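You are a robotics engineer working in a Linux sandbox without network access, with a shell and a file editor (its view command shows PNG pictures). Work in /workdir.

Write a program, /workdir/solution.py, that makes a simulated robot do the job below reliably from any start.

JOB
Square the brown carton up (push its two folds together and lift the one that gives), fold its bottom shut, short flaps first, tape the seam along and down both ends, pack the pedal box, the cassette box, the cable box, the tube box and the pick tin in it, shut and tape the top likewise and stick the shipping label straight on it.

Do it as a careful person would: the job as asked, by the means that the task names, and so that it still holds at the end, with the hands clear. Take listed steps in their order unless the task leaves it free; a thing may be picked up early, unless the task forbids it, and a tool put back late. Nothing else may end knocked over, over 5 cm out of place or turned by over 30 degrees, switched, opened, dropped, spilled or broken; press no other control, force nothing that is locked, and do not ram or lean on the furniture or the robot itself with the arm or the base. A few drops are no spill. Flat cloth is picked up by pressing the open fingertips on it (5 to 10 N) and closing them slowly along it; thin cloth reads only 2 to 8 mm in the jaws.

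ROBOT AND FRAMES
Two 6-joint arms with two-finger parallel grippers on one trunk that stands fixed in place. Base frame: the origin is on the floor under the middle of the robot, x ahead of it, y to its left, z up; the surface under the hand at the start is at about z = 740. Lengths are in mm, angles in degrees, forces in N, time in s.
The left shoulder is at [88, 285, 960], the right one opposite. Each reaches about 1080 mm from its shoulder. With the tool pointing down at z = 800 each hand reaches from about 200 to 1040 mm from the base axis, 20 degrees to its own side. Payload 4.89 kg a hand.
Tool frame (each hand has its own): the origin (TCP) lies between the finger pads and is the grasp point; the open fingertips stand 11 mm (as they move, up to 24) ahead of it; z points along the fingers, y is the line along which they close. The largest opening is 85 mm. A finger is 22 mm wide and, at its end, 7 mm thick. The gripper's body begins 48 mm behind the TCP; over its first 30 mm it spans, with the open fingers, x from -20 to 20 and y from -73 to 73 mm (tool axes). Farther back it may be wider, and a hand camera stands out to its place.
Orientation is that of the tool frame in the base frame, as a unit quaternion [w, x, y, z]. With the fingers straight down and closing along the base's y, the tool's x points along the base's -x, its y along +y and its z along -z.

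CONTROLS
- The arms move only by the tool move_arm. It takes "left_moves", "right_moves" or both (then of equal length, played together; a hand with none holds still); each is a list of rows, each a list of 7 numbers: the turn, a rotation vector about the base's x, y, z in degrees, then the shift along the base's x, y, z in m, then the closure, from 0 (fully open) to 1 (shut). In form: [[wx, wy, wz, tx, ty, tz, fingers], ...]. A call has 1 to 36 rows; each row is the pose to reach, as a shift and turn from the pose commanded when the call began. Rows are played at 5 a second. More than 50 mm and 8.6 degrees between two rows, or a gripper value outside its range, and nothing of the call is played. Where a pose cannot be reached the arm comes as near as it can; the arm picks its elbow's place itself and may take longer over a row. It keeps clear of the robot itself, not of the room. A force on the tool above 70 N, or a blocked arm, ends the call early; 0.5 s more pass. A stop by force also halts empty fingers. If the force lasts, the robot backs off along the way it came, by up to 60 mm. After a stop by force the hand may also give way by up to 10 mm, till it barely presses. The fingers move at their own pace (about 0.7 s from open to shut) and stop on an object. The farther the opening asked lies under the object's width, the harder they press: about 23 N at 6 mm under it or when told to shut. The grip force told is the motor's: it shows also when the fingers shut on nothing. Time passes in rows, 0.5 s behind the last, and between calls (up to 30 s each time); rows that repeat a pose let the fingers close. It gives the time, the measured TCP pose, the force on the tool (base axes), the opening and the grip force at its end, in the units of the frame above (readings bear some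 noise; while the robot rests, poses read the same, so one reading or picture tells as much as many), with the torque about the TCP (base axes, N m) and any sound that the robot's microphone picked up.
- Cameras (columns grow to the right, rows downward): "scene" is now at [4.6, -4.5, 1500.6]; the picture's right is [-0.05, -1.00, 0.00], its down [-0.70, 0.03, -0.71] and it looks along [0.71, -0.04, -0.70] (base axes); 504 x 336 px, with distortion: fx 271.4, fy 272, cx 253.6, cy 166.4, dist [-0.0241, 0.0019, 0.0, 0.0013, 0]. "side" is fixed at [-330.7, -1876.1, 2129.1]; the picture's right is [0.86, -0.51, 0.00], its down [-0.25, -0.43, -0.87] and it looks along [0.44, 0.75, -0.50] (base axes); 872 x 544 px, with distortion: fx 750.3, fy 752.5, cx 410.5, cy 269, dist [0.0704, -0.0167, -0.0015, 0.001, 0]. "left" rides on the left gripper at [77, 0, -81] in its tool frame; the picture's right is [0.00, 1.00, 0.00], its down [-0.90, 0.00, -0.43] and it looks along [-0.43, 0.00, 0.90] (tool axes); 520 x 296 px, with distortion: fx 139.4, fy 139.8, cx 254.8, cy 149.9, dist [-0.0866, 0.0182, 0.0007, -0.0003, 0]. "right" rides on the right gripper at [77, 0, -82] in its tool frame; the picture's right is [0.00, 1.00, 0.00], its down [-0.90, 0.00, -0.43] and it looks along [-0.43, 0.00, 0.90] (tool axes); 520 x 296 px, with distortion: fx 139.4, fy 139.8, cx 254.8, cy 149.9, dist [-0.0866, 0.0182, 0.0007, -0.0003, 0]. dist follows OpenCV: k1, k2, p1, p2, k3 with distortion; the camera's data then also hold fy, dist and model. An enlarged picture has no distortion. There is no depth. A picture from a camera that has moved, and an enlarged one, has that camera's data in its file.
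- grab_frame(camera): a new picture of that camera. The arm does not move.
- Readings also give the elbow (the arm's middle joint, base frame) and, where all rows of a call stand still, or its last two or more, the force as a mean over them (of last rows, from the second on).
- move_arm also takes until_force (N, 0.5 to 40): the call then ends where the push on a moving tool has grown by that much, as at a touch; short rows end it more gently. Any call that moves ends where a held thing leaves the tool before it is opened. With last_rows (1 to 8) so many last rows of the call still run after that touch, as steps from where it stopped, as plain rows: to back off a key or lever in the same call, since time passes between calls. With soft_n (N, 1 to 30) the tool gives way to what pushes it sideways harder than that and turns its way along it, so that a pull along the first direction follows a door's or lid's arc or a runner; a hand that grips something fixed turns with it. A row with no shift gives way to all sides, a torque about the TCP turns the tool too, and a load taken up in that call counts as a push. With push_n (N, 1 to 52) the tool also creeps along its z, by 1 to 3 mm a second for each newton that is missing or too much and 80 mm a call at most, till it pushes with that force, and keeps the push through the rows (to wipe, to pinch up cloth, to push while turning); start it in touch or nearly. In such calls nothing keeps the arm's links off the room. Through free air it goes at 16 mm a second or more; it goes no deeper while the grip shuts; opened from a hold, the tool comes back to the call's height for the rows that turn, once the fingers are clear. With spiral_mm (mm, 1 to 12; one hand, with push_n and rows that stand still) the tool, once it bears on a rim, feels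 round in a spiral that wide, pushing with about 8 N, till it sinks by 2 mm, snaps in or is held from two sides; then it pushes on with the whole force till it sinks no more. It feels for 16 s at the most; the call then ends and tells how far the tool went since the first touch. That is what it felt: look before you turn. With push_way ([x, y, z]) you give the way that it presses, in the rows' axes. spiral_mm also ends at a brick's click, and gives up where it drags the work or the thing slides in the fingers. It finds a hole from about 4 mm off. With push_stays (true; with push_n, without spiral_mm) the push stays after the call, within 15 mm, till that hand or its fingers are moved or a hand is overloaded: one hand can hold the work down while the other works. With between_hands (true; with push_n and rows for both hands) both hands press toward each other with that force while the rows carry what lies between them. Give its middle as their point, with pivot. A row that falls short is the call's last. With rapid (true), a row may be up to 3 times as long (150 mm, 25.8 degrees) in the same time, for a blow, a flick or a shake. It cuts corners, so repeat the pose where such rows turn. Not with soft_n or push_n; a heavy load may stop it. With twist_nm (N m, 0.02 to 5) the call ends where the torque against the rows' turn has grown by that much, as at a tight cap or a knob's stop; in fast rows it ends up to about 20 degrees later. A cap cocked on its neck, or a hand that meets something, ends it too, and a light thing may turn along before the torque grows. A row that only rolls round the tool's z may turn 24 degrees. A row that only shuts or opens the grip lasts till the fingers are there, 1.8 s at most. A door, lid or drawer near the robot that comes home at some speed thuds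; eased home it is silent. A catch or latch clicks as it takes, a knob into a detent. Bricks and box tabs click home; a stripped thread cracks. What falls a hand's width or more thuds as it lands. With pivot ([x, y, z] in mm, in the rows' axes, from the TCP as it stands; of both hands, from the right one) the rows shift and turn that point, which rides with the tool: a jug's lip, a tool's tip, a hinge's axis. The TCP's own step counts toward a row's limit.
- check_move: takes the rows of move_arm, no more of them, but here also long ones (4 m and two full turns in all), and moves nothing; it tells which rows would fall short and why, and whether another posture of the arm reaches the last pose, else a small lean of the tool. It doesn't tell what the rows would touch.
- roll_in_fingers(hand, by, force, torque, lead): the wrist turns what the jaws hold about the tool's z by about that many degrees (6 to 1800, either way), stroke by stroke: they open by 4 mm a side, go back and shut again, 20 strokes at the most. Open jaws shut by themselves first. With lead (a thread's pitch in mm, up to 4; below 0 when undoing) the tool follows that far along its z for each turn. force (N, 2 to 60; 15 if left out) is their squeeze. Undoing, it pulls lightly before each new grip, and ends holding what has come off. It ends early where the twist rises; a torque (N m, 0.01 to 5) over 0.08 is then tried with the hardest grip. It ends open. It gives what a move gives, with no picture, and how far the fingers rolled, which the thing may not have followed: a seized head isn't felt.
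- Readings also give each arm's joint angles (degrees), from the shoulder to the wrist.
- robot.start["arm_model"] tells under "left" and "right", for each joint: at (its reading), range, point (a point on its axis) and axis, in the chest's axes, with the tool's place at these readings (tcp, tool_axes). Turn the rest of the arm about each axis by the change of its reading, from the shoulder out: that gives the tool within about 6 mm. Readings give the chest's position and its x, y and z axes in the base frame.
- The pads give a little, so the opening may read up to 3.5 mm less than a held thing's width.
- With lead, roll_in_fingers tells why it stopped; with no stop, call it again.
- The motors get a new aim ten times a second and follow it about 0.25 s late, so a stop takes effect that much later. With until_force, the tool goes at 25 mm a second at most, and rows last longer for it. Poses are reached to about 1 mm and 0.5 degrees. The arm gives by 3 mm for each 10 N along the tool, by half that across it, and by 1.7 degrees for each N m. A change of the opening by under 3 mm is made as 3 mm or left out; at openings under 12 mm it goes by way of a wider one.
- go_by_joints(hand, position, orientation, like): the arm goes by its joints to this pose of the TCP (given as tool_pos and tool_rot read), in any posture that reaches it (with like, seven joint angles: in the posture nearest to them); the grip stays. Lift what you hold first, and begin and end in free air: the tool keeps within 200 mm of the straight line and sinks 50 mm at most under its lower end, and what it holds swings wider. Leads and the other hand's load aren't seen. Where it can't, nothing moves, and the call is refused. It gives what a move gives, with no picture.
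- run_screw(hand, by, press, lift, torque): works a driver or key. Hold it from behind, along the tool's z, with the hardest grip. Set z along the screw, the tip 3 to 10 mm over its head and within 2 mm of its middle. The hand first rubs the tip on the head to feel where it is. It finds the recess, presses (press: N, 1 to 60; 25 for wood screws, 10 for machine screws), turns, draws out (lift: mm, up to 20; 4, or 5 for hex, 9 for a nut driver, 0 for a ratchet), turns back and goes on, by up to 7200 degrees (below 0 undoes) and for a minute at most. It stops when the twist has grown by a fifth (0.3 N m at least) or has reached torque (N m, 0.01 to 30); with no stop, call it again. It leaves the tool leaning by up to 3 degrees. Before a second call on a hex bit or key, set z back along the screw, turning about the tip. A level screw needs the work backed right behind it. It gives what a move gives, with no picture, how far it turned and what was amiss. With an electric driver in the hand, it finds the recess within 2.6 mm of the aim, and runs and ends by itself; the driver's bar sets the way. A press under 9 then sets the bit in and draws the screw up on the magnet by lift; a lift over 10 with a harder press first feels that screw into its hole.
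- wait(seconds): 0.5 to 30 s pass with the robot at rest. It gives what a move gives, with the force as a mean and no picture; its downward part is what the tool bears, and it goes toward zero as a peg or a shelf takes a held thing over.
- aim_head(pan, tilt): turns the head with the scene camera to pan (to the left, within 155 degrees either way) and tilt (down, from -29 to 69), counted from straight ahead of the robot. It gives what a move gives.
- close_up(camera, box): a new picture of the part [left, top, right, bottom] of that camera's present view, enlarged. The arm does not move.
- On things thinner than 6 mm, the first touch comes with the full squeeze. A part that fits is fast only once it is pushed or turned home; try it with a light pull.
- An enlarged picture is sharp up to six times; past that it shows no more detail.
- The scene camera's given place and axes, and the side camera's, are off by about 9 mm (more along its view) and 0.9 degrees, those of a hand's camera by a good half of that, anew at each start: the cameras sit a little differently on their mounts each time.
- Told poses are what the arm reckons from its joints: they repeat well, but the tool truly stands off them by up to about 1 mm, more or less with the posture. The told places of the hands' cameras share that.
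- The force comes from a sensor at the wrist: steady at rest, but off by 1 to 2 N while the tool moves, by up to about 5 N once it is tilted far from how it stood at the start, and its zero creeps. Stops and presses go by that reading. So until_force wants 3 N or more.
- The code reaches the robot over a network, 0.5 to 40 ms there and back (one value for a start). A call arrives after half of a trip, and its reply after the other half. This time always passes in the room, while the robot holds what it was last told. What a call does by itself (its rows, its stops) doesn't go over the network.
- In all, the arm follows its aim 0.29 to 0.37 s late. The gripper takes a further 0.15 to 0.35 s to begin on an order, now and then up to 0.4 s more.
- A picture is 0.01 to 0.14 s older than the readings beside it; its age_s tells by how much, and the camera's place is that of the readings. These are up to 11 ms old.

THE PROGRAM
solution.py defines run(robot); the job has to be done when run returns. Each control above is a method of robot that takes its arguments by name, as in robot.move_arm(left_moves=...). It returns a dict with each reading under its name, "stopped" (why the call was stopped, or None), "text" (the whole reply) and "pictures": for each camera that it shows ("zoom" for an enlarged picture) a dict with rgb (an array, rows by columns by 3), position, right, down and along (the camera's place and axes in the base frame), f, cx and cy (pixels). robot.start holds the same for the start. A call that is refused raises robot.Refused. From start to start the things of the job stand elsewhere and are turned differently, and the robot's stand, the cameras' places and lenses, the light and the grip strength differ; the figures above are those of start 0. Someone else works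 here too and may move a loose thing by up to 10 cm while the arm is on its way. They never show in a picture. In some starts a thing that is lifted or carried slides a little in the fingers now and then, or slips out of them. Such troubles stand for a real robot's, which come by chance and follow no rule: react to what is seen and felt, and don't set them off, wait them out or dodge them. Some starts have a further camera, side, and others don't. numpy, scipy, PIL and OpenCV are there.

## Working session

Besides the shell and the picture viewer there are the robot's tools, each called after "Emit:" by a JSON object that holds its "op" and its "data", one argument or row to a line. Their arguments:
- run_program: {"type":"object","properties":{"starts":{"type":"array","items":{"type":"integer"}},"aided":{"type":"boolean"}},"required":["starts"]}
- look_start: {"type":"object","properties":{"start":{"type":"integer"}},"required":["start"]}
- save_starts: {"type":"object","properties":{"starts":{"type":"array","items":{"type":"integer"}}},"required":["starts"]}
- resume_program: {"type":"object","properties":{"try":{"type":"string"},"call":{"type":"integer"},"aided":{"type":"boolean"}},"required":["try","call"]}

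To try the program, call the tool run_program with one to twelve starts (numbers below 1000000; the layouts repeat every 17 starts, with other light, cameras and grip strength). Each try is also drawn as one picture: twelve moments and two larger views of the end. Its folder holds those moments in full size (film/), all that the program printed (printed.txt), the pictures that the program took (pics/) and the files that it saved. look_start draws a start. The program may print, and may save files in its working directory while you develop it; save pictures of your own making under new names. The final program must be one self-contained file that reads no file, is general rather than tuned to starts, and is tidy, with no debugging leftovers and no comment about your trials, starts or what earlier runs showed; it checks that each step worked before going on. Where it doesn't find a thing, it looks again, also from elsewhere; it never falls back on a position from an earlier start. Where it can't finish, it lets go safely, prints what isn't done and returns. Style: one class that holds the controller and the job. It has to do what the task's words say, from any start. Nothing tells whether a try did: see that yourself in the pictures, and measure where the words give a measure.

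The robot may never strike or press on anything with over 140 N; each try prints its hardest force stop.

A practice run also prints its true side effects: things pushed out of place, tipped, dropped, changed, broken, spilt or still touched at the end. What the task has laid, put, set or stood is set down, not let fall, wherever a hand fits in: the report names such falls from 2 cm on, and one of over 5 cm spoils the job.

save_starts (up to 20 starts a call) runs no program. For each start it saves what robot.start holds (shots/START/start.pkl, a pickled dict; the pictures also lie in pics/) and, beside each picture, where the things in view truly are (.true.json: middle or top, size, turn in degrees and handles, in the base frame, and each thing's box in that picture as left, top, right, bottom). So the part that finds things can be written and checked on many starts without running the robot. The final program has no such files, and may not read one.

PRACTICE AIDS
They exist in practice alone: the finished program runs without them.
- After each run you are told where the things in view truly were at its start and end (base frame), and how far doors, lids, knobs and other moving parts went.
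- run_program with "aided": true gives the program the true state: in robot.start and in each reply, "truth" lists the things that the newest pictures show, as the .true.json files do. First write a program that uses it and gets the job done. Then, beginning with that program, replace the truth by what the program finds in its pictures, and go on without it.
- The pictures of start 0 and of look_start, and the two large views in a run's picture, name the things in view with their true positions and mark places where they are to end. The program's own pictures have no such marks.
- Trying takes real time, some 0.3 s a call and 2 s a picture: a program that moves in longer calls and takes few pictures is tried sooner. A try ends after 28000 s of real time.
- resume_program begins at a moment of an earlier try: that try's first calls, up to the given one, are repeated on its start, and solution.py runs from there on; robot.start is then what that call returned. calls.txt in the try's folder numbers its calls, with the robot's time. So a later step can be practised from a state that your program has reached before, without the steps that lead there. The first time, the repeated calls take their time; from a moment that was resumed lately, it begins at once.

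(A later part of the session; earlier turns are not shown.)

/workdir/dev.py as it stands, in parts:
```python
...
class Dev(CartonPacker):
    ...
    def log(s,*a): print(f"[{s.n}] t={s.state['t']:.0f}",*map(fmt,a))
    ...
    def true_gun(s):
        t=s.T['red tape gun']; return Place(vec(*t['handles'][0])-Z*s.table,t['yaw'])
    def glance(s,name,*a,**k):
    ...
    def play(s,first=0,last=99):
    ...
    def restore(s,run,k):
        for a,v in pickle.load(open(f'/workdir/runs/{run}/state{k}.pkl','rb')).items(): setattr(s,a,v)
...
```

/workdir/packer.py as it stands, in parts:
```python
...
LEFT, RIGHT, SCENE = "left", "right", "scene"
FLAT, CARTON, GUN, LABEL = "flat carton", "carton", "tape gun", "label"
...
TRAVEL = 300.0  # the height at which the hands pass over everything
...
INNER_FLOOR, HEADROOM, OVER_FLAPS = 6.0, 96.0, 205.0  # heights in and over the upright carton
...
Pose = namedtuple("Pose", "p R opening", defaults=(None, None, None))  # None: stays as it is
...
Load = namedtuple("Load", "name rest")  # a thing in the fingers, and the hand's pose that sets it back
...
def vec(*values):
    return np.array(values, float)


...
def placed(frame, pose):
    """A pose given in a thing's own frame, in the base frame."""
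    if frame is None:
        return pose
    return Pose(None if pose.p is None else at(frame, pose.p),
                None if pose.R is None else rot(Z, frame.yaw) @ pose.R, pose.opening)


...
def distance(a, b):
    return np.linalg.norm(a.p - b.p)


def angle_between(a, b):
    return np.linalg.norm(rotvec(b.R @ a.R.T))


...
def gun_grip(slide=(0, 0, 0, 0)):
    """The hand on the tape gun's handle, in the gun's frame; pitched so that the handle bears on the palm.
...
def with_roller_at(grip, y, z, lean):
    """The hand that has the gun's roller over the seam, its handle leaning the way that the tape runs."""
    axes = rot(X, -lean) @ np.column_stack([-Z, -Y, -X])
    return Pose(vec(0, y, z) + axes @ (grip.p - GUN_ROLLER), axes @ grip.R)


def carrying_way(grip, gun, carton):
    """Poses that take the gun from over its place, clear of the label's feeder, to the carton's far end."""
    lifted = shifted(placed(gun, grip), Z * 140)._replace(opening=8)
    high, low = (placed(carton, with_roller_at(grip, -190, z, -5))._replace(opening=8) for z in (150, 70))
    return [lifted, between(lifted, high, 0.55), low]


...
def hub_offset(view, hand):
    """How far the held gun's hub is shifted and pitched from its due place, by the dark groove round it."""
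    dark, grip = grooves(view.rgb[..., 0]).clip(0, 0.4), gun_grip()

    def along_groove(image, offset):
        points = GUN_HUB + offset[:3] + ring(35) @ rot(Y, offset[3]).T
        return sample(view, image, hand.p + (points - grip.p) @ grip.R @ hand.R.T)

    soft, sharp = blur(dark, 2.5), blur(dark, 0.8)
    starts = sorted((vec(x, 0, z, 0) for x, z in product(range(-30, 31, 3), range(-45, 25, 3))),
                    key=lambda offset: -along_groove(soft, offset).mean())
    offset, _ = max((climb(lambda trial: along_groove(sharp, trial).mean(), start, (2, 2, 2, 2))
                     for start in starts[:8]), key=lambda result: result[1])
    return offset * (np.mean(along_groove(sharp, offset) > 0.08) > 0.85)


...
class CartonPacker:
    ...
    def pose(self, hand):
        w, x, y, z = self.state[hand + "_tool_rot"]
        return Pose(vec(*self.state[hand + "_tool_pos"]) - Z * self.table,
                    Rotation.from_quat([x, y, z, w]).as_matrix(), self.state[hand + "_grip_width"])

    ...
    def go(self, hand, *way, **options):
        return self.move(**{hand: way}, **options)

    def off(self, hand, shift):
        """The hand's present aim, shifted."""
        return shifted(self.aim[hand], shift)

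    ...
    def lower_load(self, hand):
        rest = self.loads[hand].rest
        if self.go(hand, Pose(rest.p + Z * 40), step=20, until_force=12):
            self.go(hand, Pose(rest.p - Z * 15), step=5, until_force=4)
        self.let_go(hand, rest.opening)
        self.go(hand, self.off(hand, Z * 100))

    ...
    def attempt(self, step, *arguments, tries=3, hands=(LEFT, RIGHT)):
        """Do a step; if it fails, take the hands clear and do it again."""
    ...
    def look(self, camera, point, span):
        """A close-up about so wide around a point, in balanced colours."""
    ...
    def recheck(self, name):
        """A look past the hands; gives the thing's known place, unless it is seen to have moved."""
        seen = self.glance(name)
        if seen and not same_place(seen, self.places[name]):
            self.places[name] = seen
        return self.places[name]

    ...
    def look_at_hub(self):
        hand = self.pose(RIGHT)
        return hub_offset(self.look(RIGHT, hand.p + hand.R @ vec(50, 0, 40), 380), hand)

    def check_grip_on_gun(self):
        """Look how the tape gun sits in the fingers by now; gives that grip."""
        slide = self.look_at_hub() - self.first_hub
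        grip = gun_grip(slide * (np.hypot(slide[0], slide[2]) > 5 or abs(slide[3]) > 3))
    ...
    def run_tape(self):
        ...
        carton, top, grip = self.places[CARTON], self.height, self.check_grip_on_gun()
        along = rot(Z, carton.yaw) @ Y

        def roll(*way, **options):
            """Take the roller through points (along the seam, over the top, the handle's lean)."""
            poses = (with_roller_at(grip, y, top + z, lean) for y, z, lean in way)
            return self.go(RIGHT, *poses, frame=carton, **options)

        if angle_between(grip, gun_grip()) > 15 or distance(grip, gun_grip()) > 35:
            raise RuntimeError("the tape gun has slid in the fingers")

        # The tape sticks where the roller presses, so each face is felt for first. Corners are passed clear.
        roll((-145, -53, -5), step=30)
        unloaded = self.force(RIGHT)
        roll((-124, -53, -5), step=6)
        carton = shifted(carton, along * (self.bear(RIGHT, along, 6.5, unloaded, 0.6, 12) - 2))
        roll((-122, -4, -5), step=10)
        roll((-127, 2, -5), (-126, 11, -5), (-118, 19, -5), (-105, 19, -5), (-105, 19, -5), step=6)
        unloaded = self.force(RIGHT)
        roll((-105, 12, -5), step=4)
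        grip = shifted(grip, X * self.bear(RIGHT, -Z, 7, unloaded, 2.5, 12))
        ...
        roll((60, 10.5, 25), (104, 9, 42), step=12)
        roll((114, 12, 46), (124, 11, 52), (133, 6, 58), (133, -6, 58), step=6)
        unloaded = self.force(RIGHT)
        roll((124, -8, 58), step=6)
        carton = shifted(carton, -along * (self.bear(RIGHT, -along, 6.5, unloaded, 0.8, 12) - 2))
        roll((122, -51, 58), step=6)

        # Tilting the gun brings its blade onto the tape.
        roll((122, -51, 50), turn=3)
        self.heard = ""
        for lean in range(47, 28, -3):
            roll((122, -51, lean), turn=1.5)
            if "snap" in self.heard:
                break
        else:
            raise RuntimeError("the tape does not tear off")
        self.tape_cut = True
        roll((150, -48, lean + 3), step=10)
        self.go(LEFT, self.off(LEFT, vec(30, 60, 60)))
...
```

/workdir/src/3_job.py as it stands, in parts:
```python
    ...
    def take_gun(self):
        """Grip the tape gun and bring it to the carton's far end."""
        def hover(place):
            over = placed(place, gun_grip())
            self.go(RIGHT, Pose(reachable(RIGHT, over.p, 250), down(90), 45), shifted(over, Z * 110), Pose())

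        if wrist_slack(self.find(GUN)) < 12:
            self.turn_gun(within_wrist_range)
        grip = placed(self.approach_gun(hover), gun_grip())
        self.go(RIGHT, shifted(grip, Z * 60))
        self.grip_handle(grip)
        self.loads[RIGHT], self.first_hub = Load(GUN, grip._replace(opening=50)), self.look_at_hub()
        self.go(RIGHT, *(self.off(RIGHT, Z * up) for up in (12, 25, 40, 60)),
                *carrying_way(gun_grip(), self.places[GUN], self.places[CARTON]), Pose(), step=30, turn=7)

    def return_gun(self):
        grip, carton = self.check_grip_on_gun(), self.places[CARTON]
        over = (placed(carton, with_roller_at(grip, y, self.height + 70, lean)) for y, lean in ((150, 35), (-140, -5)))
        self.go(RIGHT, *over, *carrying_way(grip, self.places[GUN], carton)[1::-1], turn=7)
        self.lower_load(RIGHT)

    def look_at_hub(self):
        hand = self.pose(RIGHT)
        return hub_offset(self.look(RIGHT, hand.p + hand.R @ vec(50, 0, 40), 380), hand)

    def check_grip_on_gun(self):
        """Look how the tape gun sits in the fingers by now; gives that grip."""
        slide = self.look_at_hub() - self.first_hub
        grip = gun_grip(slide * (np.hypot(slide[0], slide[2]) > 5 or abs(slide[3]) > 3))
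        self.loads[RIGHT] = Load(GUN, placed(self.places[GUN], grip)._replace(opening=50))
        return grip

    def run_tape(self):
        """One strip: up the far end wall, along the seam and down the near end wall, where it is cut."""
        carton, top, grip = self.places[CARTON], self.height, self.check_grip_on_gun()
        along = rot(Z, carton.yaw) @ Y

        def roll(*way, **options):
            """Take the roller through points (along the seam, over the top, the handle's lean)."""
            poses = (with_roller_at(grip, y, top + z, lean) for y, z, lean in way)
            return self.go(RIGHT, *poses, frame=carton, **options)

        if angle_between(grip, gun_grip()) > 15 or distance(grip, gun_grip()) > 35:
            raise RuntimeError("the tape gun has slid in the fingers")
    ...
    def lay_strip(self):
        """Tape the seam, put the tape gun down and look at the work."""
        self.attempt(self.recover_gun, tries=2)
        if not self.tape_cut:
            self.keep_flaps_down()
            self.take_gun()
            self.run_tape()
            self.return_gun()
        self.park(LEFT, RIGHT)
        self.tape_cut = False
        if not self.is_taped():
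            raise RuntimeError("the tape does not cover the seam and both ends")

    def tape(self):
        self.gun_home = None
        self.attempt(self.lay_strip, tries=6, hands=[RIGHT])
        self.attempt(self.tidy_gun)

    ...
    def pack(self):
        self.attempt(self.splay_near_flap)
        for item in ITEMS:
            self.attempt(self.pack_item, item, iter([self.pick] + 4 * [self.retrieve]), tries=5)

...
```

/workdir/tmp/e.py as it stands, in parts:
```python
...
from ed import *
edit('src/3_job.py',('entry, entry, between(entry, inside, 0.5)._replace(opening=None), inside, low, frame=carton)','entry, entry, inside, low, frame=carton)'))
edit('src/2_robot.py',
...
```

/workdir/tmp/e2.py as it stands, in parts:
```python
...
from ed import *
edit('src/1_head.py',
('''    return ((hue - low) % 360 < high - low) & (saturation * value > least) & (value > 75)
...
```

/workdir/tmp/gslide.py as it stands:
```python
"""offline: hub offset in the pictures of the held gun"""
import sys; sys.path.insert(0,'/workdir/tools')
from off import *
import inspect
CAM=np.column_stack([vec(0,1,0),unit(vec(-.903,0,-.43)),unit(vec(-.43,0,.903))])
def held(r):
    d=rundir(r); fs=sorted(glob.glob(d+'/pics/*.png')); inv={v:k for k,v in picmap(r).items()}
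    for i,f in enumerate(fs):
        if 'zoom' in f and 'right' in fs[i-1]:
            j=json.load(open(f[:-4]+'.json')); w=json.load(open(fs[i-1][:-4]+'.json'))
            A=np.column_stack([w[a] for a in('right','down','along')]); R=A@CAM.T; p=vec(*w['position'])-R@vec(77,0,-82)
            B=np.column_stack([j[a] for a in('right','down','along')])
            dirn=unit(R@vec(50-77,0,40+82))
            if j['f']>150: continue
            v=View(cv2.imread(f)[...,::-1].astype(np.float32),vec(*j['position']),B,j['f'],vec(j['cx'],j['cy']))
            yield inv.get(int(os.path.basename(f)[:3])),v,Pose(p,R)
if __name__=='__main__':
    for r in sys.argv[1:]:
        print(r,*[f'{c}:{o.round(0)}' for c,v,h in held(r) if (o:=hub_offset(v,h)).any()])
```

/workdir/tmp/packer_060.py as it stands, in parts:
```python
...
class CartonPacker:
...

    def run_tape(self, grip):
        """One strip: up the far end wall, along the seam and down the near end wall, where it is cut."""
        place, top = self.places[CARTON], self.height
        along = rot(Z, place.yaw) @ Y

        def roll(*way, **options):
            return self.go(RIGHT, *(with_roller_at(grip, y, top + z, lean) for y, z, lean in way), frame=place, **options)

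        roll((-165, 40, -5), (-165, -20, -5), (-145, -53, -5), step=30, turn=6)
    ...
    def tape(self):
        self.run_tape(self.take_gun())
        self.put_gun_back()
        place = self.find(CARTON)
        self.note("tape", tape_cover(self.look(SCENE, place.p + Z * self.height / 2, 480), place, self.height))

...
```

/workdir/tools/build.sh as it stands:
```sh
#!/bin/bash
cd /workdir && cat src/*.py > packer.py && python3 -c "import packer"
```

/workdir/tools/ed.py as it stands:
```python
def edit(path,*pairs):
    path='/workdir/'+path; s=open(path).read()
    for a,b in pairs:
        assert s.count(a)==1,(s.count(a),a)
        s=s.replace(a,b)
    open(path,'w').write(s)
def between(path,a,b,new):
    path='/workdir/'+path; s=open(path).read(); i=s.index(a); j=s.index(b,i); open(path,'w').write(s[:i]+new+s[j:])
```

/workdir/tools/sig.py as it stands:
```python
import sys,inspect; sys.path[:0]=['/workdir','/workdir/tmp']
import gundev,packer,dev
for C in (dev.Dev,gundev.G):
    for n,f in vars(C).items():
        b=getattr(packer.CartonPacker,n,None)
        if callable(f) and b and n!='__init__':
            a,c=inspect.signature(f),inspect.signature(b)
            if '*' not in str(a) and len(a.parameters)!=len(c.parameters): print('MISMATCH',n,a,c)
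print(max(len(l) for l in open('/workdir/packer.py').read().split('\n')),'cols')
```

```bash
cd /workdir && grep -l "def hub_offset" src/*; python3 - <<'E'
import sys; sys.path.insert(0,'/workdir/tools')
from ed import *
edit('src/1_head.py',
("""    starts = sorted((vec(x, 0, z, 0) for x, z in product(range(-30, 31, 3), range(-45, 25, 3))),
""","""    starts = sorted((vec(*shift, 0) for shift in product(range(-30, 70, 3), (-5, 0, 5), range(-60, 25, 3))),
"""),
("""                     for start in starts[:8]), key=lambda result: result[1])
    return offset * (np.mean(along_groove(sharp, offset) > 0.08) > 0.85)
""","""                     for start in starts[:16]), key=lambda result: result[1])
    return offset if np.mean(along_groove(sharp, offset) > 0.08) > 0.85 else None
"""))
edit('src/3_job.py',
("""        hand = self.pose(RIGHT)
        return hub_offset(self.look(RIGHT, hand.p + hand.R @ vec(50, 0, 40), 380), hand)
""","""        hand = self.pose(RIGHT)
        offset = hub_offset(self.look(RIGHT, hand.p + hand.R @ vec(50, 0, 40), 380), hand)
        if offset is None:
            raise RuntimeError("the tape gun is not seen in the fingers")
        return offset
"""),
("""lean).\"\"\"
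            poses =""","""lean).\"\"\"
            if "snap" in self.heard and not self.tape_cut:
                self.go(RIGHT, self.off(RIGHT, along * 30 * np.sign(way[0][0]) + Z * 20), step=10)
                raise RuntimeError("the tape has torn off too early")
            poses ="""),
("""> 15 or distance(grip, gun_grip()) > 35:
            raise RuntimeError("the tape gun has slid in the fingers")

        # The tape sticks where the roller presses, so each face is felt for first. Corners are passed clear.
""","""> 6 or distance(grip, gun_grip()) > 15:
            raise RuntimeError("the tape gun has slid in the fingers")

        # The tape sticks where the roller presses, so each face is felt for first. Corners are passed clear.
        self.heard = ""
"""),
("""        roll((122, -51, 50), turn=3)
        self.heard = ""
""","""        roll((122, -51, 50), turn=3)
"""))
E
sh tools/build.sh; diff packer.py tmp/solution_099.py; sed -i "s/if j\['f'\]>150: continue/if j['f']>1.15*w['f']: continue/" tmp/gslide.py
cat > tmp/gs3.py <<'E'
import sys; sys.path[:0]=['/workdir/tools','/workdir/tmp']
from gslide import *
from multiprocessing import Pool
def one(r): return r,[(c,hub_offset(v,h)) for c,v,h in held(r)]
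if __name__=='__main__':
    rs=[os.path.basename(d) for d in sorted(glob.glob('/workdir/runs/0[6-9]*')) if os.path.basename(d)[:3] in ('072','076','092','094','096','097','099')]
    with Pool(2) as P: res=P.map(one,rs)
    for r,out in res:
        good=[o for c,o in out if o is not None]
        if not good: print(r,len(out),'none'); continue
        m=np.median(good,0)
        print(r,len(out),*[f'{c}:{o if o is None else (o-m).round(0)}' for c,o in out if o is None or np.linalg.norm(o-m)>5],end=' | ')
E
time python3 tmp/gs3.py; cat tmp/whole.py
```

```text
src/1_head.py
718c718
<     starts = sorted((vec(*shift, 0) for shift in product(range(-30, 70, 3), (-5, 0, 5), range(-60, 25, 3))),
---
>     starts = sorted((vec(x, 0, z, 0) for x, z in product(range(-30, 31, 3), range(-45, 25, 3))),
721,722c721,722
<                      for start in starts[:16]), key=lambda result: result[1])
<     return offset if np.mean(along_groove(sharp, offset) > 0.08) > 0.85 else None
---
>                      for start in starts[:8]), key=lambda result: result[1])
>     return offset * (np.mean(along_groove(sharp, offset) > 0.08) > 0.85)
1706,1709c1706
<         offset = hub_offset(self.look(RIGHT, hand.p + hand.R @ vec(50, 0, 40), 380), hand)
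<         if offset is None:
<             raise RuntimeError("the tape gun is not seen in the fingers")
<         return offset
---
>         return hub_offset(self.look(RIGHT, hand.p + hand.R @ vec(50, 0, 40), 380), hand)
1725,1727d1721
<             if "snap" in self.heard and not self.tape_cut:
<                 self.go(RIGHT, self.off(RIGHT, along * 30 * np.sign(way[0][0]) + Z * 20), step=10)
<                 raise RuntimeError("the tape has torn off too early")
1731c1725
<         if angle_between(grip, gun_grip()) > 6 or distance(grip, gun_grip()) > 15:
---
>         if angle_between(grip, gun_grip()) > 15 or distance(grip, gun_grip()) > 35:
1735d1728
<         self.heard = ""
1762a1756
>         self.heard = ""
072_start43 0 none
072_start45 6 | 072_start46 7 | 072_start47 6 | 072_start49 6 | 072_start50 6 | 076_start51 3 | 076_start52 6 | 076_start53 6 | 076_start54 6 | 076_start55 0 none
076_start56 4 | 092_start51 6 | 092_start55 3 | 092_start56 6 | 092_start57 0 none
092_start58 3 | 092_start60 6 | 094_start24 0 none
094_start45 0 none
094_start46 0 none
094_start55 0 none
094_start57 0 none
094_start58 0 none
096_start61 6 | 096_start62 6 | 096_start63 6 | 096_start64 6 | 096_start65 6 | 096_start66 6 | 096_start67 6 | 096_start69 6 | 097_start70 6 | 097_start71 6 | 097_start72 6 | 097_start73 6 | 097_start74 6 | 097_start75 6 | 097_start76 6 | 097_start77 6 | 097_start78 0 none
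097_start79 6 | 099_start80 6 | 099_start81 7 | 099_start82 6 | 099_start83 6 | 099_start84 6 | 099_start85 6 | 099_start86 6 | 099_start87 8 | 099_start88 9 144:[ 39.   0. -13.   1.] | 099_start89 6 | import sys; sys.path[:0]=['/workdir','/workdir/tmp']
from gundev import *
class W(G):
    def recover_gun(s): s.locs=0; super().recover_gun()
def run(robot):
    W(robot).play()
real	2m54.901s
user	5m29.364s
sys	0m0.143s
```

```bash
cd /workdir && python3 tools/sig.py; cat > solution.py <<'E'
import sys; sys.path[:0]=['/workdir','/workdir/tmp']
from dev import *
class W(Dev):
    def check_grip_on_gun(s):
        g=super().check_grip_on_gun(); s.log('gun grip',s.first_hub,g.p-gun_grip().p,angle_between(g,gun_grip())); return g
def run(robot):
    W(robot).play(0,3)
E
```

```text
120 cols
```

Emit:
{"op": "run_program", "data": {
  "starts": [88],
  "aided": true
}}

```text
start 88: the program ran to its end; ended at 320 s after 202 calls; force stops 0; side effects: none; picture: runs/100_start88/film.png
truly, at the start (base frame, mm): brown carton middle [777.0, 44.0, 742.0], turned -92.0 degrees; pedal box middle [839.0, 334.0, 764.0], turned -88.0 degrees; brown carton inside top [732.0, 46.0, 818.0], turned -92.0 degrees; cassette box middle [749.0, 335.0, 780.0], turned -93.0 degrees; cable box middle [654.0, 346.0, 759.0], turned -87.0 degrees; tube box middle [808.0, 222.0, 762.0], turned -3.0 degrees; pick tin middle [668.0, 231.0, 755.0], turned 3.0 degrees; shipping label middle [872.0, -531.0, 815.0], turned -81.0 degrees; brown carton back bottom flap middle [682.0, -102.0, 751.0], turned to 0.0 degrees (shut 90.0, open 0.0); red tape gun middle [739.0, -324.0, 769.0], turned 14.0 degrees; brown carton back wall middle [771.0, -106.0, 751.0], turned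 to 178.0 degrees (shut 90.0, open 0.0); brown carton front bottom flap middle [688.0, 48.0, 742.0], turned to 0.0 degrees (shut 90.0, open 0.0); brown carton left bottom flap middle [693.0, 83.0, 748.0], turned to 0.0 degrees (shut 90.0, open 0.0); white order tray middle [744.0, 295.0, 746.0], turned -91.0 degrees; brown carton back top flap middle [859.0, -109.0, 751.0], turned to 0.0 degrees (shut 90.0, open 0.0); brown carton left wall middle [778.0, 79.0, 748.0], turned to 2.0 degrees (shut 90.0, open 0.0)
truly, at the end (base frame, mm): brown carton middle [655.0, -77.0, 866.0], turned -38.0 degrees; pedal box middle [839.0, 334.0, 764.0], turned -88.0 degrees; brown carton inside top [702.0, -16.0, 911.0], turned -38.0 degrees; cassette box middle [749.0, 335.0, 780.0], turned -93.0 degrees; cable box middle [654.0, 346.0, 759.0], turned -87.0 degrees; tube box middle [808.0, 222.0, 762.0], turned -3.0 degrees; pick tin middle [668.0, 231.0, 755.0], turned 3.0 degrees; shipping label middle [872.0, -531.0, 815.0], turned -81.0 degrees; label feeder middle [875.0, -530.0, 777.0], turned -81.0 degrees; red tape gun middle [737.0, -322.0, 769.0], turned 14.0 degrees; white order tray middle [744.0, 295.0, 746.0], turned -91.0 degrees
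truly, parts that move: brown carton back bottom flap turns from 90 (shut) to 0 (open) degrees: 0 at the start, 0 to 90.3 on the way, 90.3 at the end; brown carton back wall turns from 90 (shut) to 0 (open) degrees: 178 at the start, 87.8 to 178 on the way, 92.3 at the end; brown carton front bottom flap turns from 90 (shut) to 0 (open) degrees: 0 at the start, 0 to 90.3 on the way, 90.3 at the end; brown carton left bottom flap turns from 90 (shut) to 0 (open) degrees: 0 at the start, 0 to 98.5 on the way, 90 at the end; brown carton back top flap turns from 90 (shut) to 0 (open) degrees: 0 at the start, -0.1 to 1.5 on the way, 1.5 at the end; brown carton left wall turns from 90 (shut) to 0 (open) degrees: 2 at the start, 2 to 92.2 on the way, 87.7 at the end; brown carton left top flap turns from 90 (shut) to 0 (open) degrees: 0 at the start, 0 to 0 on the way, 0 at the end; brown carton front top flap turns from 90 (shut) to 0 (open) degrees: 0 at the start, 0 to 4.1 on the way, 0.3 at the end
[65] t=45 MISS flat carton (716,27,90.1) 0.00
[75] t=59 MISS flat carton (708,-40,-8.0) 0.37
[77] t=59 MISS flat carton (708,-40,-8.1) 0.31
[81] t=63 MISS flat carton (658,-35,-0.1) 0.00
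[151] t=218 gun grip [ 0.  -1.1  1.   0.5] [0. 0. 0.] 0.00
[178] t=268 gun grip [ 0.  -1.1  1.   0.5] [0. 0. 0.] 0.00
[202] t=320 ALL DONE
```

```bash
cd /workdir && cat > solution.py <<'E'
import sys; sys.path[:0]=['/workdir','/workdir/tmp']
from dev import *
class W(Dev):
    first=True
    def check_grip_on_gun(s):
        g=super().check_grip_on_gun(); s.log('gun grip',s.first_hub,g.p-gun_grip().p,angle_between(g,gun_grip())); return g
    def take_gun(s):
        if not s.first: return super().take_gun()
        s.first=False
    def keep_flaps_down(s):
        if not s.first: super().keep_flaps_down()
    def release(s,*h):
        super().release(*h); s.log('released',s.glance(GUN),s.true_gun(),s.places[GUN],s.glance(CARTON),s.places[CARTON])
def run(robot):
    s=W(robot); s.restore('100_start88',2)
    s.aim[RIGHT]=s.pose(RIGHT)._replace(opening=8); s.aim[LEFT]=s.pose(LEFT)._replace(p=s.pose(LEFT).p-Z*4,opening=s.aim[LEFT].opening)
    s.gun_home=s.places[GUN]=s.places[GUN]; s.first_hub=vec(0,-1.1,1,.5); s.gripped=0
    s.log(s.glance(CARTON),s.places[CARTON],s.places[GUN]); s.recheck(CARTON)
    s.loads[RIGHT]=Load(GUN,placed(s.places[GUN],gun_grip())._replace(opening=50))
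    s.attempt(s.lay_strip,tries=6,hands=[RIGHT]); s.attempt(s.tidy_gun); s.log('done')
E
```

```text
(no output)
```

Emit:
{"op": "resume_program", "data": {
  "try": "099_start88",
  "call": 142,
  "aided": true
}}

```text
start 88: the program ran to its end; ended at 560 s after 185 calls; force stops 0; side effects: none; picture: runs/101_start88/film.png
truly, at the start (base frame, mm): brown carton middle [777.0, 44.0, 742.0], turned -92.0 degrees; pedal box middle [839.0, 334.0, 764.0], turned -88.0 degrees; brown carton inside top [732.0, 46.0, 818.0], turned -92.0 degrees; cassette box middle [749.0, 335.0, 780.0], turned -93.0 degrees; cable box middle [654.0, 346.0, 759.0], turned -87.0 degrees; tube box middle [808.0, 222.0, 762.0], turned -3.0 degrees; pick tin middle [668.0, 231.0, 755.0], turned 3.0 degrees; shipping label middle [872.0, -531.0, 815.0], turned -81.0 degrees; brown carton back bottom flap middle [682.0, -102.0, 751.0], turned to 0.0 degrees (shut 90.0, open 0.0); red tape gun middle [739.0, -324.0, 769.0], turned 14.0 degrees; brown carton back wall middle [771.0, -106.0, 751.0], turned to 178.0 degrees (shut 90.0, open 0.0); brown carton front bottom flap middle [688.0, 48.0, 742.0], turned to 0.0 degrees (shut 90.0, open 0.0); brown carton left bottom flap middle [693.0, 83.0, 748.0], turned to 0.0 degrees (shut 90.0, open 0.0); white order tray middle [744.0, 295.0, 746.0], turned -91.0 degrees; brown carton back top flap middle [859.0, -109.0, 751.0], turned to 0.0 degrees (shut 90.0, open 0.0); brown carton left wall middle [778.0, 79.0, 748.0], turned to 2.0 degrees (shut 90.0, open 0.0)
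truly, at the end (base frame, mm): brown carton middle [660.0, -76.0, 866.0], turned -36.0 degrees; pedal box middle [839.0, 334.0, 764.0], turned -88.0 degrees; brown carton inside top [705.0, -14.0, 911.0], turned -36.0 degrees; cassette box middle [749.0, 335.0, 780.0], turned -93.0 degrees; cable box middle [654.0, 346.0, 759.0], turned -87.0 degrees; tube box middle [808.0, 222.0, 762.0], turned -3.0 degrees; pick tin middle [668.0, 231.0, 755.0], turned 3.0 degrees; shipping label middle [872.0, -531.0, 815.0], turned -81.0 degrees; label feeder middle [875.0, -530.0, 777.0], turned -81.0 degrees; red tape gun middle [739.0, -321.0, 769.0], turned 14.0 degrees; white order tray middle [744.0, 295.0, 746.0], turned -91.0 degrees
truly, parts that move: brown carton back bottom flap turns from 90 (shut) to 0 (open) degrees: 0 at the start, 0 to 90.3 on the way, 90.3 at the end; brown carton back wall turns from 90 (shut) to 0 (open) degrees: 178 at the start, 87.5 to 178 on the way, 92.6 at the end; brown carton front bottom flap turns from 90 (shut) to 0 (open) degrees: 0 at the start, 0 to 90.3 on the way, 90.3 at the end; brown carton left bottom flap turns from 90 (shut) to 0 (open) degrees: 0 at the start, 0 to 99.1 on the way, 90 at the end; brown carton back top flap turns from 90 (shut) to 0 (open) degrees: 0 at the start, -0.9 to 1.6 on the way, 1.6 at the end; brown carton left wall turns from 90 (shut) to 0 (open) degrees: 2 at the start, 2 to 92.5 on the way, 87.4 at the end; brown carton left top flap turns from 90 (shut) to 0 (open) degrees: 0 at the start, 0 to 0 on the way, 0 at the end; brown carton front top flap turns from 90 (shut) to 0 (open) degrees: 0 at the start, 0 to 4 on the way, 0.2 at the end
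[1] t=215 (696,-23,51.6) (700,-24,53.0) (653,-361,14.1)
[4] t=215 gun grip [ 0.  -1.1  1.   0.5] [-39.8   0.    6.9] 1.50
Trying again: the tape gun has slid in the fingers.
[5] SHORT ['right hand out of reach, approached as far as the arm can: row 27 (row 27: joint 6 at its end (1 is at the shoulder); short by 3.0 mm and 4.0 degrees)']
[17] t=260 released (647,-362,12.4) (646,-364,12.0) (653,-361,14.1) (701,-22,55.0) (700,-24,53.0)
[35] STOP stopped in row 9 (right hand): the held thing left the tool; the commanded pose is now the measured one
[35] t=295 SLIP (tape gun) ([ 702.1 -289.   180.4]) since 4.3
Trying again: the tape gun slipped out of the fingers.
[41] t=305 released (603,-316,-6.9) (601,-317,-7.0) (647,-286,-12.4) (701,-22,55.0) (700,-24,53.0)
[84] STOP stopped in row 11 (right hand): the held thing left the tool; the commanded pose is now the measured one
[84] t=376 SLIP (tape gun) ([ 727.4 -269.5  197.9]) since 4.9
Trying again: the tape gun slipped out of the fingers.
[90] t=385 released (605,-310,-11.8) (605,-311,-12.0) (651,-279,-11.9) (701,-22,54.9) (700,-24,53.0)
[135] t=457 gun grip [ 0.9 -1.   1.5  0.1] [0. 0. 0.] 0.00
[161] t=506 gun grip [ 0.9 -1.   1.5  0.1] [0. 0. 0.] 0.00
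[185] t=560 done
```

```bash
cd /workdir && python3 - <<'E'
import sys; sys.path.insert(0,'/workdir/tools')
from ed import *
edit('src/3_job.py',
('''        """Grip the tape gun and bring it to the carton's far end."""
''','''        """Grip the tape gun and bring it to the carton's far end; gives how it sits in the fingers there."""
'''),
('''self.places[CARTON]), Pose(), step=30, turn=7)

    def return_gun(self):
        grip, carton = self.check_grip_on_gun(), self.places[CARTON]
        over = (placed(carton, with_roller_at(grip, y, self.height + 70, lean)) for y, lean in ((150, 35), (-140, -5)))
        self.go(RIGHT, *over, *carrying_way(grip, self.places[GUN], carton)[1::-1], turn=7)
        self.lower_load(RIGHT)
''','''self.places[CARTON]), Pose(), step=30, turn=7)
        grip = self.check_grip_on_gun()
        if angle_between(grip, gun_grip()) > 6 or distance(grip, gun_grip()) > 15:
            self.lay_gun_down(grip)
            raise RuntimeError("the tape gun has slid in the fingers")
        return grip

    def lay_gun_down(self, grip, *first):
        self.go(RIGHT, *first, *carrying_way(grip, self.places[GUN], self.places[CARTON])[1::-1], turn=7)
        self.lower_load(RIGHT)

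    def return_gun(self):
        """Take the tape gun from the carton's near end back to its place."""
        grip, carton = self.check_grip_on_gun(), self.places[CARTON]
        over = (placed(carton, with_roller_at(grip, y, self.height + 70, lean)) for y, lean in ((150, 35), (-140, -5)))
        self.lay_gun_down(grip, *over)
'''),
('''    def run_tape(self):''','''    def run_tape(self, grip):'''),
('''        carton, top, grip = self.places[CARTON], self.height, self.check_grip_on_gun()
''','''        carton, top = self.places[CARTON], self.height
'''),
('''        if angle_between(grip, gun_grip()) > 6 or distance(grip, gun_grip()) > 15:
            raise RuntimeError("the tape gun has slid in the fingers")

        # The tape sticks''','''        # The tape sticks'''),
('''            self.take_gun()
            self.run_tape()
''','''            self.run_tape(self.take_gun())
'''),
('self.attempt(self.lay_strip, tries=6,','self.attempt(self.lay_strip, tries=8,'),
('iter([self.pick] + 4 * [self.retrieve]), tries=5)','iter([self.pick] + 6 * [self.retrieve]), tries=7)'))
E
sh tools/build.sh; grep -n "take_gun\|run_tape" dev.py tmp/gundev.py tools/dry.py
cat > solution.py <<'E'
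import sys; sys.path[:0]=['/workdir','/workdir/tmp']
from dev import *
class W(Dev):
    first=True
    def check_grip_on_gun(s):
        g=super().check_grip_on_gun(); s.log('gun grip',s.first_hub,g.p-gun_grip().p,angle_between(g,gun_grip())); return g
    def take_gun(s):
        if not s.first: return super().take_gun()
        s.first=False; s.check_grip_on_gun(); s.verbose=True; return gun_grip()
    def keep_flaps_down(s):
        if not s.first: super().keep_flaps_down()
    def release(s,*h):
        super().release(*h); s.log('released',s.glance(GUN),s.true_gun(),s.places[GUN],s.glance(CARTON),s.places[CARTON])
def run(robot):
    s=W(robot); s.restore('100_start88',2)
    s.aim[RIGHT]=s.pose(RIGHT)._replace(opening=8); s.aim[LEFT]=s.pose(LEFT)._replace(p=s.pose(LEFT).p-Z*4,opening=s.aim[LEFT].opening)
    s.gun_home=s.places[GUN]=s.places[GUN]; s.first_hub=vec(0,-1.1,1,.5); s.gripped=0
    s.log(s.glance(CARTON),s.places[CARTON],s.places[GUN]); s.recheck(CARTON)
    s.loads[RIGHT]=Load(GUN,placed(s.places[GUN],gun_grip())._replace(opening=50))
    s.attempt(s.lay_strip,tries=6,hands=[RIGHT]); s.attempt(s.tidy_gun); s.log('done')
E
```

```text
tmp/gundev.py:40:                s.take_gun(); pose=lambda y,z,l: placed(c,with_roller_at(grip,y,top+z,l))
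tmp/gundev.py:42:            s.go=dropping; s.return_gun() if back else s.take_gun()
tools/dry.py:27:        if not(h==RIGHT and s.fn&{'turn_gun','take_gun','run_tape','put_back','return_gun'}): gaps['gun']=gun_gap(d.places[GUN],pts)
tools/dry.py:31:        if h==RIGHT and RIGHT in d.loads and s.fn&{'take_gun','return_gun'} and 'lower_load' not in s.fn:
```

Emit:
{"op": "resume_program", "data": {
  "try": "099_start88",
  "call": 142,
  "aided": true
}}

```text
start 88: the program crashed; ended at 614 s after 186 calls; force stops 0; side effects: none; picture: runs/102_start88/film.png
truly, at the start (base frame, mm): brown carton middle [777.0, 44.0, 742.0], turned -92.0 degrees; pedal box middle [839.0, 334.0, 764.0], turned -88.0 degrees; brown carton inside top [732.0, 46.0, 818.0], turned -92.0 degrees; cassette box middle [749.0, 335.0, 780.0], turned -93.0 degrees; cable box middle [654.0, 346.0, 759.0], turned -87.0 degrees; tube box middle [808.0, 222.0, 762.0], turned -3.0 degrees; pick tin middle [668.0, 231.0, 755.0], turned 3.0 degrees; shipping label middle [872.0, -531.0, 815.0], turned -81.0 degrees; brown carton back bottom flap middle [682.0, -102.0, 751.0], turned to 0.0 degrees (shut 90.0, open 0.0); red tape gun middle [739.0, -324.0, 769.0], turned 14.0 degrees; brown carton back wall middle [771.0, -106.0, 751.0], turned to 178.0 degrees (shut 90.0, open 0.0); brown carton front bottom flap middle [688.0, 48.0, 742.0], turned to 0.0 degrees (shut 90.0, open 0.0); brown carton left bottom flap middle [693.0, 83.0, 748.0], turned to 0.0 degrees (shut 90.0, open 0.0); white order tray middle [744.0, 295.0, 746.0], turned -91.0 degrees; brown carton back top flap middle [859.0, -109.0, 751.0], turned to 0.0 degrees (shut 90.0, open 0.0);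 brown carton left wall middle [778.0, 79.0, 748.0], turned to 2.0 degrees (shut 90.0, open 0.0)
truly, at the end (base frame, mm): brown carton middle [350.0, 83.0, 15.0], turned -85.0 degrees; pedal box middle [839.0, 334.0, 764.0], turned -88.0 degrees; brown carton inside top [288.0, 77.0, 77.0], turned -85.0 degrees; cassette box middle [749.0, 336.0, 780.0], turned -93.0 degrees; cable box middle [654.0, 347.0, 759.0], turned -87.0 degrees; tube box middle [808.0, 223.0, 762.0], turned -3.0 degrees; pick tin middle [668.0, 232.0, 755.0], turned 3.0 degrees; shipping label middle [872.0, -531.0, 815.0], turned -81.0 degrees; red tape gun middle [768.0, -317.0, 769.0], turned 13.0 degrees; label feeder middle [875.0, -530.0, 777.0], turned -81.0 degrees
truly, parts that move: brown carton back bottom flap turns from 90 (shut) to 0 (open) degrees: 0 at the start, 0 to 90.3 on the way, 90.3 at the end; brown carton back wall turns from 90 (shut) to 0 (open) degrees: 178 at the start, 91.9 to 178 on the way, 92.6 at the end; brown carton front bottom flap turns from 90 (shut) to 0 (open) degrees: 0 at the start, 0 to 90.3 on the way, 77.9 at the end; brown carton left bottom flap turns from 90 (shut) to 0 (open) degrees: 0 at the start, 0 to 90 on the way, 90 at the end; brown carton back top flap turns from 90 (shut) to 0 (open) degrees: 0 at the start, 0 to 18.9 on the way, 14.6 at the end; brown carton left wall turns from 90 (shut) to 0 (open) degrees: 2 at the start, 2 to 88 on the way, 87.4 at the end; brown carton right wall turns from 90 (shut) to 0 (open) degrees: 87.7 at the start, 87.4 to 88.1 on the way, 87.5 at the end; brown carton left top flap turns from 90 (shut) to 0 (open) degrees: 0 at the start, 0 to 1.4 on the way, 1.4 at the end
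ingers.
[32] SHORT ['right hand out of reach, approached as far as the arm can: row 28 (row 28: joint 6 at its end (1 is at the shoulder); short by 4.0 mm and 4.0 degrees)']
[32] t=277 heard: thud
[43] t=309 MISS carton (654,83,21.3) 0.38
[43] t=309 released (681,-353,13.4) (681,-356,13.0) (653,-361,14.1) None (700,-24,53.0)
[46] t=313 MISS carton (648,81,20.7) 0.32
[48] t=313 MISS carton (673,189,26.0) 0.40
[50] t=313 MISS carton (632,106,22.2) 0.31
[52] t=313 MISS carton (585,57,21.6) 0.34
Trying again: the tape does not cover the seam and both ends.
[73] t=363 released (681,-353,13.4) (681,-356,13.0) (653,-361,14.1) (490,228,38.6) (559,287,40.8)
Trying again: the carton does not stay in its place.
[116] t=459 released (681,-353,13.4) (681,-356,13.0) (653,-361,14.1) None (620,303,0.0)
Trying again: the carton does not stay in its place.
[157] t=554 released (681,-353,13.4) (681,-356,13.0) (653,-361,14.1) (616,-391,-0.7) (654,-390,0.0)
Trying again: the carton is not between the hands.
[175] t=586 released (682,-353,13.4) (681,-356,13.0) (653,-361,14.1) (576,-391,-0.2) (582,-390,0.1)
Traceback (most recent call last):
  File "solution.py", line 20, in run
    s.attempt(s.lay_strip,tries=6,hands=[RIGHT]); s.attempt(s.tidy_gun); s.log('done')
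    ~~~~~~~~~^^^^^^^^^^^^^^^^^^^^^^^^^^^^^^^^^^^
  File "/workdir/packer.py", line 1097, in attempt
    return step(*arguments)
  File "/workdir/packer.py", line 1805, in lay_strip
    self.keep_flaps_down()
    ~~~~~~~~~~~~~~~~~~~~^^
  File "solution.py", line 11, in keep_flaps_down
    if not s.first: super().keep_flaps_down()
                    ~~~~~~~~~~~~~~~~~~~~~~~^^
  File "/workdir/packer.py", line 1796, in keep_flaps_down
    carton = self.approach_carton(lambda seen: self.go(LEFT, on_seam(self.height, 110, 70), frame=seen), LEFT)
  File "/workdir/packer.py", line 1440, in approach_carton
    self.centre_carton()
    ~~~~~~~~~~~~~~~~~~^^
  File "/workdir/packer.py", line 1437, in centre_carton
    self.bring_to_work()
    ~~~~~~~~~~~~~~~~~~^^
  File "/workdir/packer.py", line 1421, in bring_to_work
    self.seize(-10)
    ~~~~~~~~~~^^^^^
  File "/workdir/packer.py", line 1406, in seize
    raise RuntimeError("the carton is not between the hands")
RuntimeError: the carton is not between the hands
```

```bash
cd /workdir && head -12 runs/102_start88/printed.txt; sed -n 143,180p runs/102_start88/calls.txt | tr '\n' ' '; ls runs/102_start88/film
```

```text
[1] t=215 (696,-23,51.6) (700,-24,53.0) (653,-361,14.1)
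[4] t=215 gun grip [ 0.  -1.1  1.   0.5] [-39.8   0.    6.9] 1.50
[25] t=262 heard: snap
Trying again: the tape gun is not seen in the fingers.
[32] SHORT ['right hand out of reach, approached as far as the arm can: row 28 (row 28: joint 6 at its end (1 is at the shoulder); short by 4.0 mm and 4.0 degrees)']
[32] t=277 heard: thud
[43] t=309 MISS carton (654,83,21.3) 0.38
[43] t=309 released (681,-353,13.4) (681,-356,13.0) (653,-361,14.1) None (700,-24,53.0)
[46] t=313 MISS carton (648,81,20.7) 0.32
[48] t=313 MISS carton (673,189,26.0) 0.40
[50] t=313 MISS carton (632,106,22.2) 0.31
[52] t=313 MISS carton (585,57,21.6) 0.34
143 215.1 s close_up 144 217.3 s close_up 145 219.5 s grab_frame 146 219.6 s close_up 147 222.2 s move_arm 148 223.7 s move_arm 149 224.8 s move_arm 150 226.4 s move_arm 151 229.1 s move_arm 152 230.2 s move_arm 153 231.3 s move_arm 154 232.3 s move_arm 155 233.4 s move_arm 156 234.5 s move_arm 157 239.2 s move_arm 158 243.5 s move_arm 159 245.2 s move_arm 160 250.4 s move_arm 161 254.3 s move_arm 162 255.4 s move_arm 163 256.4 s move_arm 164 257.5 s move_arm 165 259.8 s move_arm 166 261.0 s move_arm 167 262.1 s move_arm 168 263.6 s move_arm 169 264.6 s move_arm 170 265.5 s move_arm 171 269.0 s move_arm 172 269.0 s grab_frame 173 269.0 s close_up 174 276.6 s move_arm 175 277.5 s move_arm 176 283.3 s move_arm 177 290.2 s move_arm 178 295.7 s move_arm 179 298.5 s move_arm 180 300.6 s move_arm 00_208s.png
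01_231s.png
02_256s.png
03_277s.png
04_312s.png
05_348s.png
06_387s.png
07_430s.png
08_479s.png
09_509s.png
10_570s.png
11_614s.png
```

View /workdir/runs/102_start88/film.png

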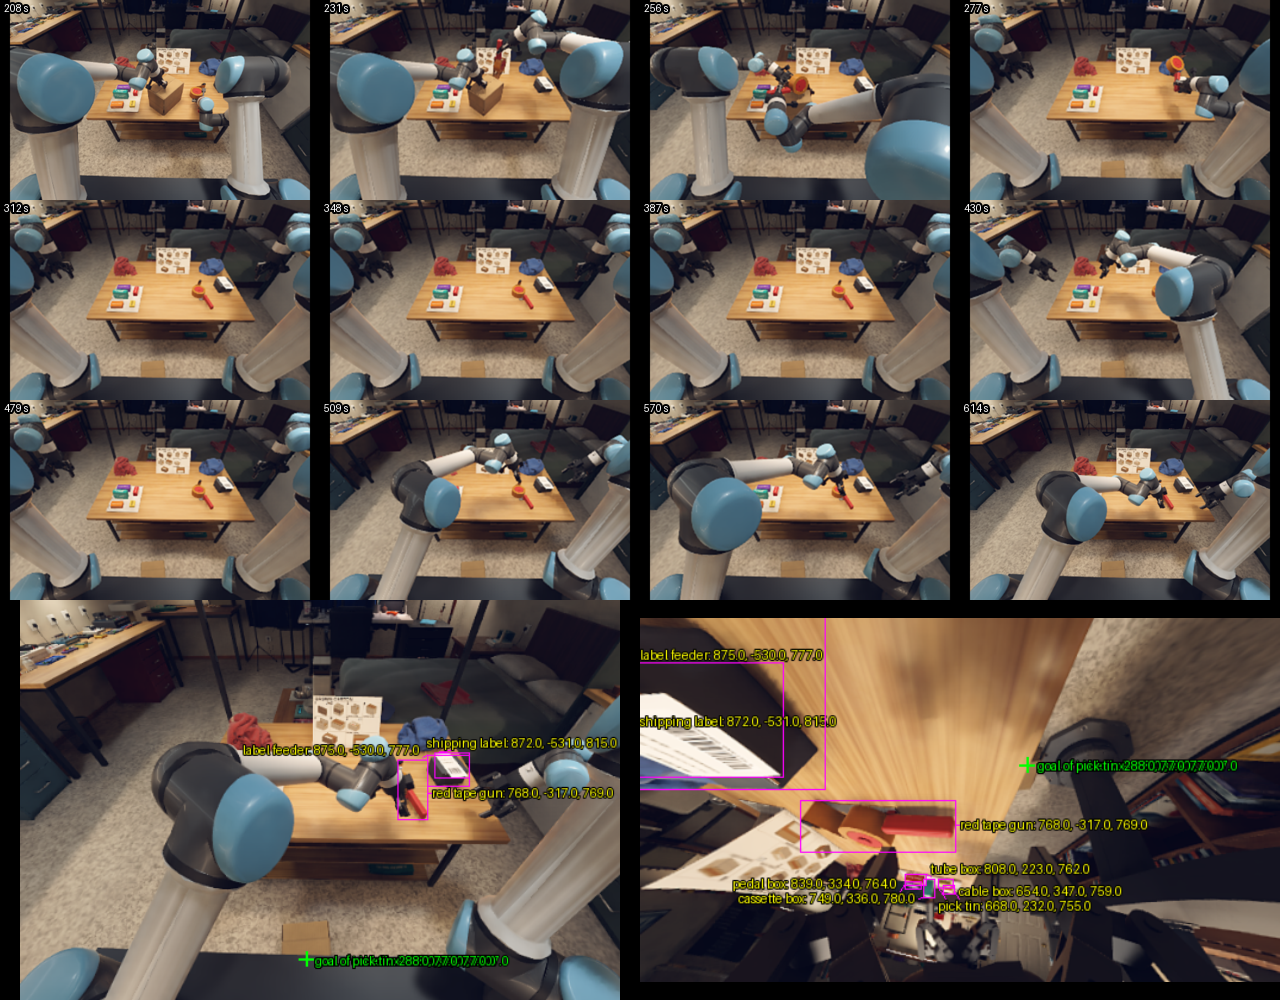

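```bash
cd /workdir; python3 - <<'E'
from packer import *
print(TRAVEL, OVER_FLAPS)
g=gun_grip()
for p in ((150,-48,38),(-124,-53,-5),(0,12,0)):
    h=with_roller_at(g,p[0],176+p[1],p[2]); print(p,h.p.round(), 'roller at travel+30:',176+p[1]-h.p[2]+TRAVEL+30)
E
echo phantom; grep "glance carton" runs/102_start88/notes.txt | awk '{print $NF}' | sort -n | uniq -c | tr '\n' ';'; echo; echo true; cat runs/09[467]_*/notes.txt | grep "glance carton" | awk '{printf "%.2f\n", int($NF*20)/20}' | sort -n | uniq -c | tr '\n' ';'; echo; sed -n '/def seize/,/def approach_carton/p' src/3_job.py;  sed -n '/def approach_carton/,+5p' src/3_job.py; sed -n '/^def spot_box/,/^def /p' src/1_head.py
```

```text
300.0 205.0
(150, -48, 38) [ -2. 240. 296.] roller at travel+30: 161.5371496361895
(-124, -53, -5) [  -2. -173.  307.] roller at travel+30: 145.59153626942452
(0, 12, 0) [ -2. -33. 376.] roller at travel+30: 142.0
phantom
      3 0.31;      1 0.32;      1 0.34;      1 0.36;      1 0.38;      2 0.39;      1 0.40;      2 0.43;      2 0.44;      2 0.45;      1 0.46;      2 0.47;      3 0.48;      4 0.49;      2 0.51;      7 0.52;      2 0.53;      3 0.54;      5 0.55;      1 0.56;      1 0.57;      2 0.59;      2 0.60;      1 0.61;      1 0.62;      1 0.63;      1 0.64;      1 0.70;      1 0.72;
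true
      5 0.60;     33 0.65;     83 0.70;     56 0.75;     24 0.80;    146 0.85;    186 0.90;     49 0.95;
    def seize(self, pitch):
        """With the hands beside the end walls: pitch them and take hold."""
        self.carry(pitch=pitch)
        idle = self.squeeze()
        self.carry(gap=110)
        if self.squeeze() - idle < 3:
            raise RuntimeError("the carton is not between the hands")

    def set_down(self, level):
        self.carry(level=level + 8)
        self.carry(level=level, step=4)
        self.carry(gap=128, step=6)

    def tip_over(self, level):
        """Turn the held carton by a quarter in the air, its near side upward."""
        self.carry(level=level)
        self.carry(x=self.turning_spot[0], y=self.turning_spot[1], yaw=0, pitch=LOW_PITCH + 90)

    def bring_to_work(self):
        """With the hands beside the standing carton: set it on the work spot."""
        level = self.hold.level
        self.seize(-10)
        self.carry(level=level + 6)
        self.carry(x=self.work_spot.p[0], y=self.work_spot.p[1], yaw=self.work_spot.yaw)
        self.set_down(level)
        self.carry(level=level + 50, gap=145)
        self.places[CARTON], self.hold = self.work_spot, None
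        self.park(LEFT, RIGHT)
        self.find(CARTON)

    def on_work_spot(self, place):
        return distance(place, self.work_spot) < 24 and abs(place.yaw - self.work_spot.yaw) < 8

    def centre_carton(self):
        """Find the standing carton, and fetch it back if it has been moved off the work spot."""
        if not self.on_work_spot(self.find(CARTON)):
            self.flank(-10)
            self.bring_to_work()

    def approach_carton(self, hover, *hands):
    def approach_carton(self, hover, *hands):
        self.centre_carton()
        place = self.approach(CARTON, hover, *hands)
        if not self.on_work_spot(place):
            raise RuntimeError("the carton has been moved")
        return place
def spot_box(view, near, size, reach, swing):
    """A box within some reach and swing of a place, by the edges that it shows."""
    red, green, blue = np.moveaxis(np.log(view.rgb + 8), -1, 0)
    look, runs = np.dstack([green, 2 * (red - green), blue - green]), facing_edges(view, near, size)

    def edge_meter(sigma):
        smooth = blur(look, sigma) * sigma / 8
        slopes = [cv2.Sobel(smooth, -1, *order) for order in ((1, 0), (0, 1))]

        def meter(states):
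            turns = Rotation.from_rotvec(np.radians(states[:, 2:]) * Z).as_matrix()
            middles = np.column_stack([states[:, :2], np.full(len(states), near.p[2])])
            points = runs.reshape(-1, 3) @ turns.transpose(0, 2, 1) + middles[:, None]
            pixels = project(view, points).reshape(len(states), -1, 4, 2)
            along = pixels[:, :, -1] - pixels[:, :, 0]
            along /= np.linalg.norm(along, axis=-1, keepdims=True)
            dx, dy = (sample(view, slope, points).reshape(len(states), -1, 4, 3) for slope in slopes)
            across = dx.mean(2) * along[..., 1:] - dy.mean(2) * along[..., :1]
            return np.linalg.norm(across, axis=-1) / (np.sqrt((dx ** 2 + dy ** 2).sum(-1)).mean(-1) + 0.03)

        return meter

    shifts, swings = np.arange(-reach, reach + 1, 6.0), np.arange(-swing, swing + 1, 3.0)
    states = np.array(list(product(shifts, shifts, swings))) + (*near.p[:2], near.yaw)
    rough, fine = edge_meter(3.0), edge_meter(1.0)
    scores = np.concatenate([rough(part).mean(1) for part in np.array_split(states, len(states) // 2000 + 1)])
    state, _ = max((climb(lambda trial: fine(trial[None]).mean(), start, (2, 2, 1))
                    for start in states[np.argsort(-scores)[:5]]), key=lambda result: result[1])
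    return Found(Place(vec(*state[:2], near.p[2]), state[2]), np.mean(fine(state[None]) > 0.3))


def match_patch(anchor, view, patch, half_size):
```

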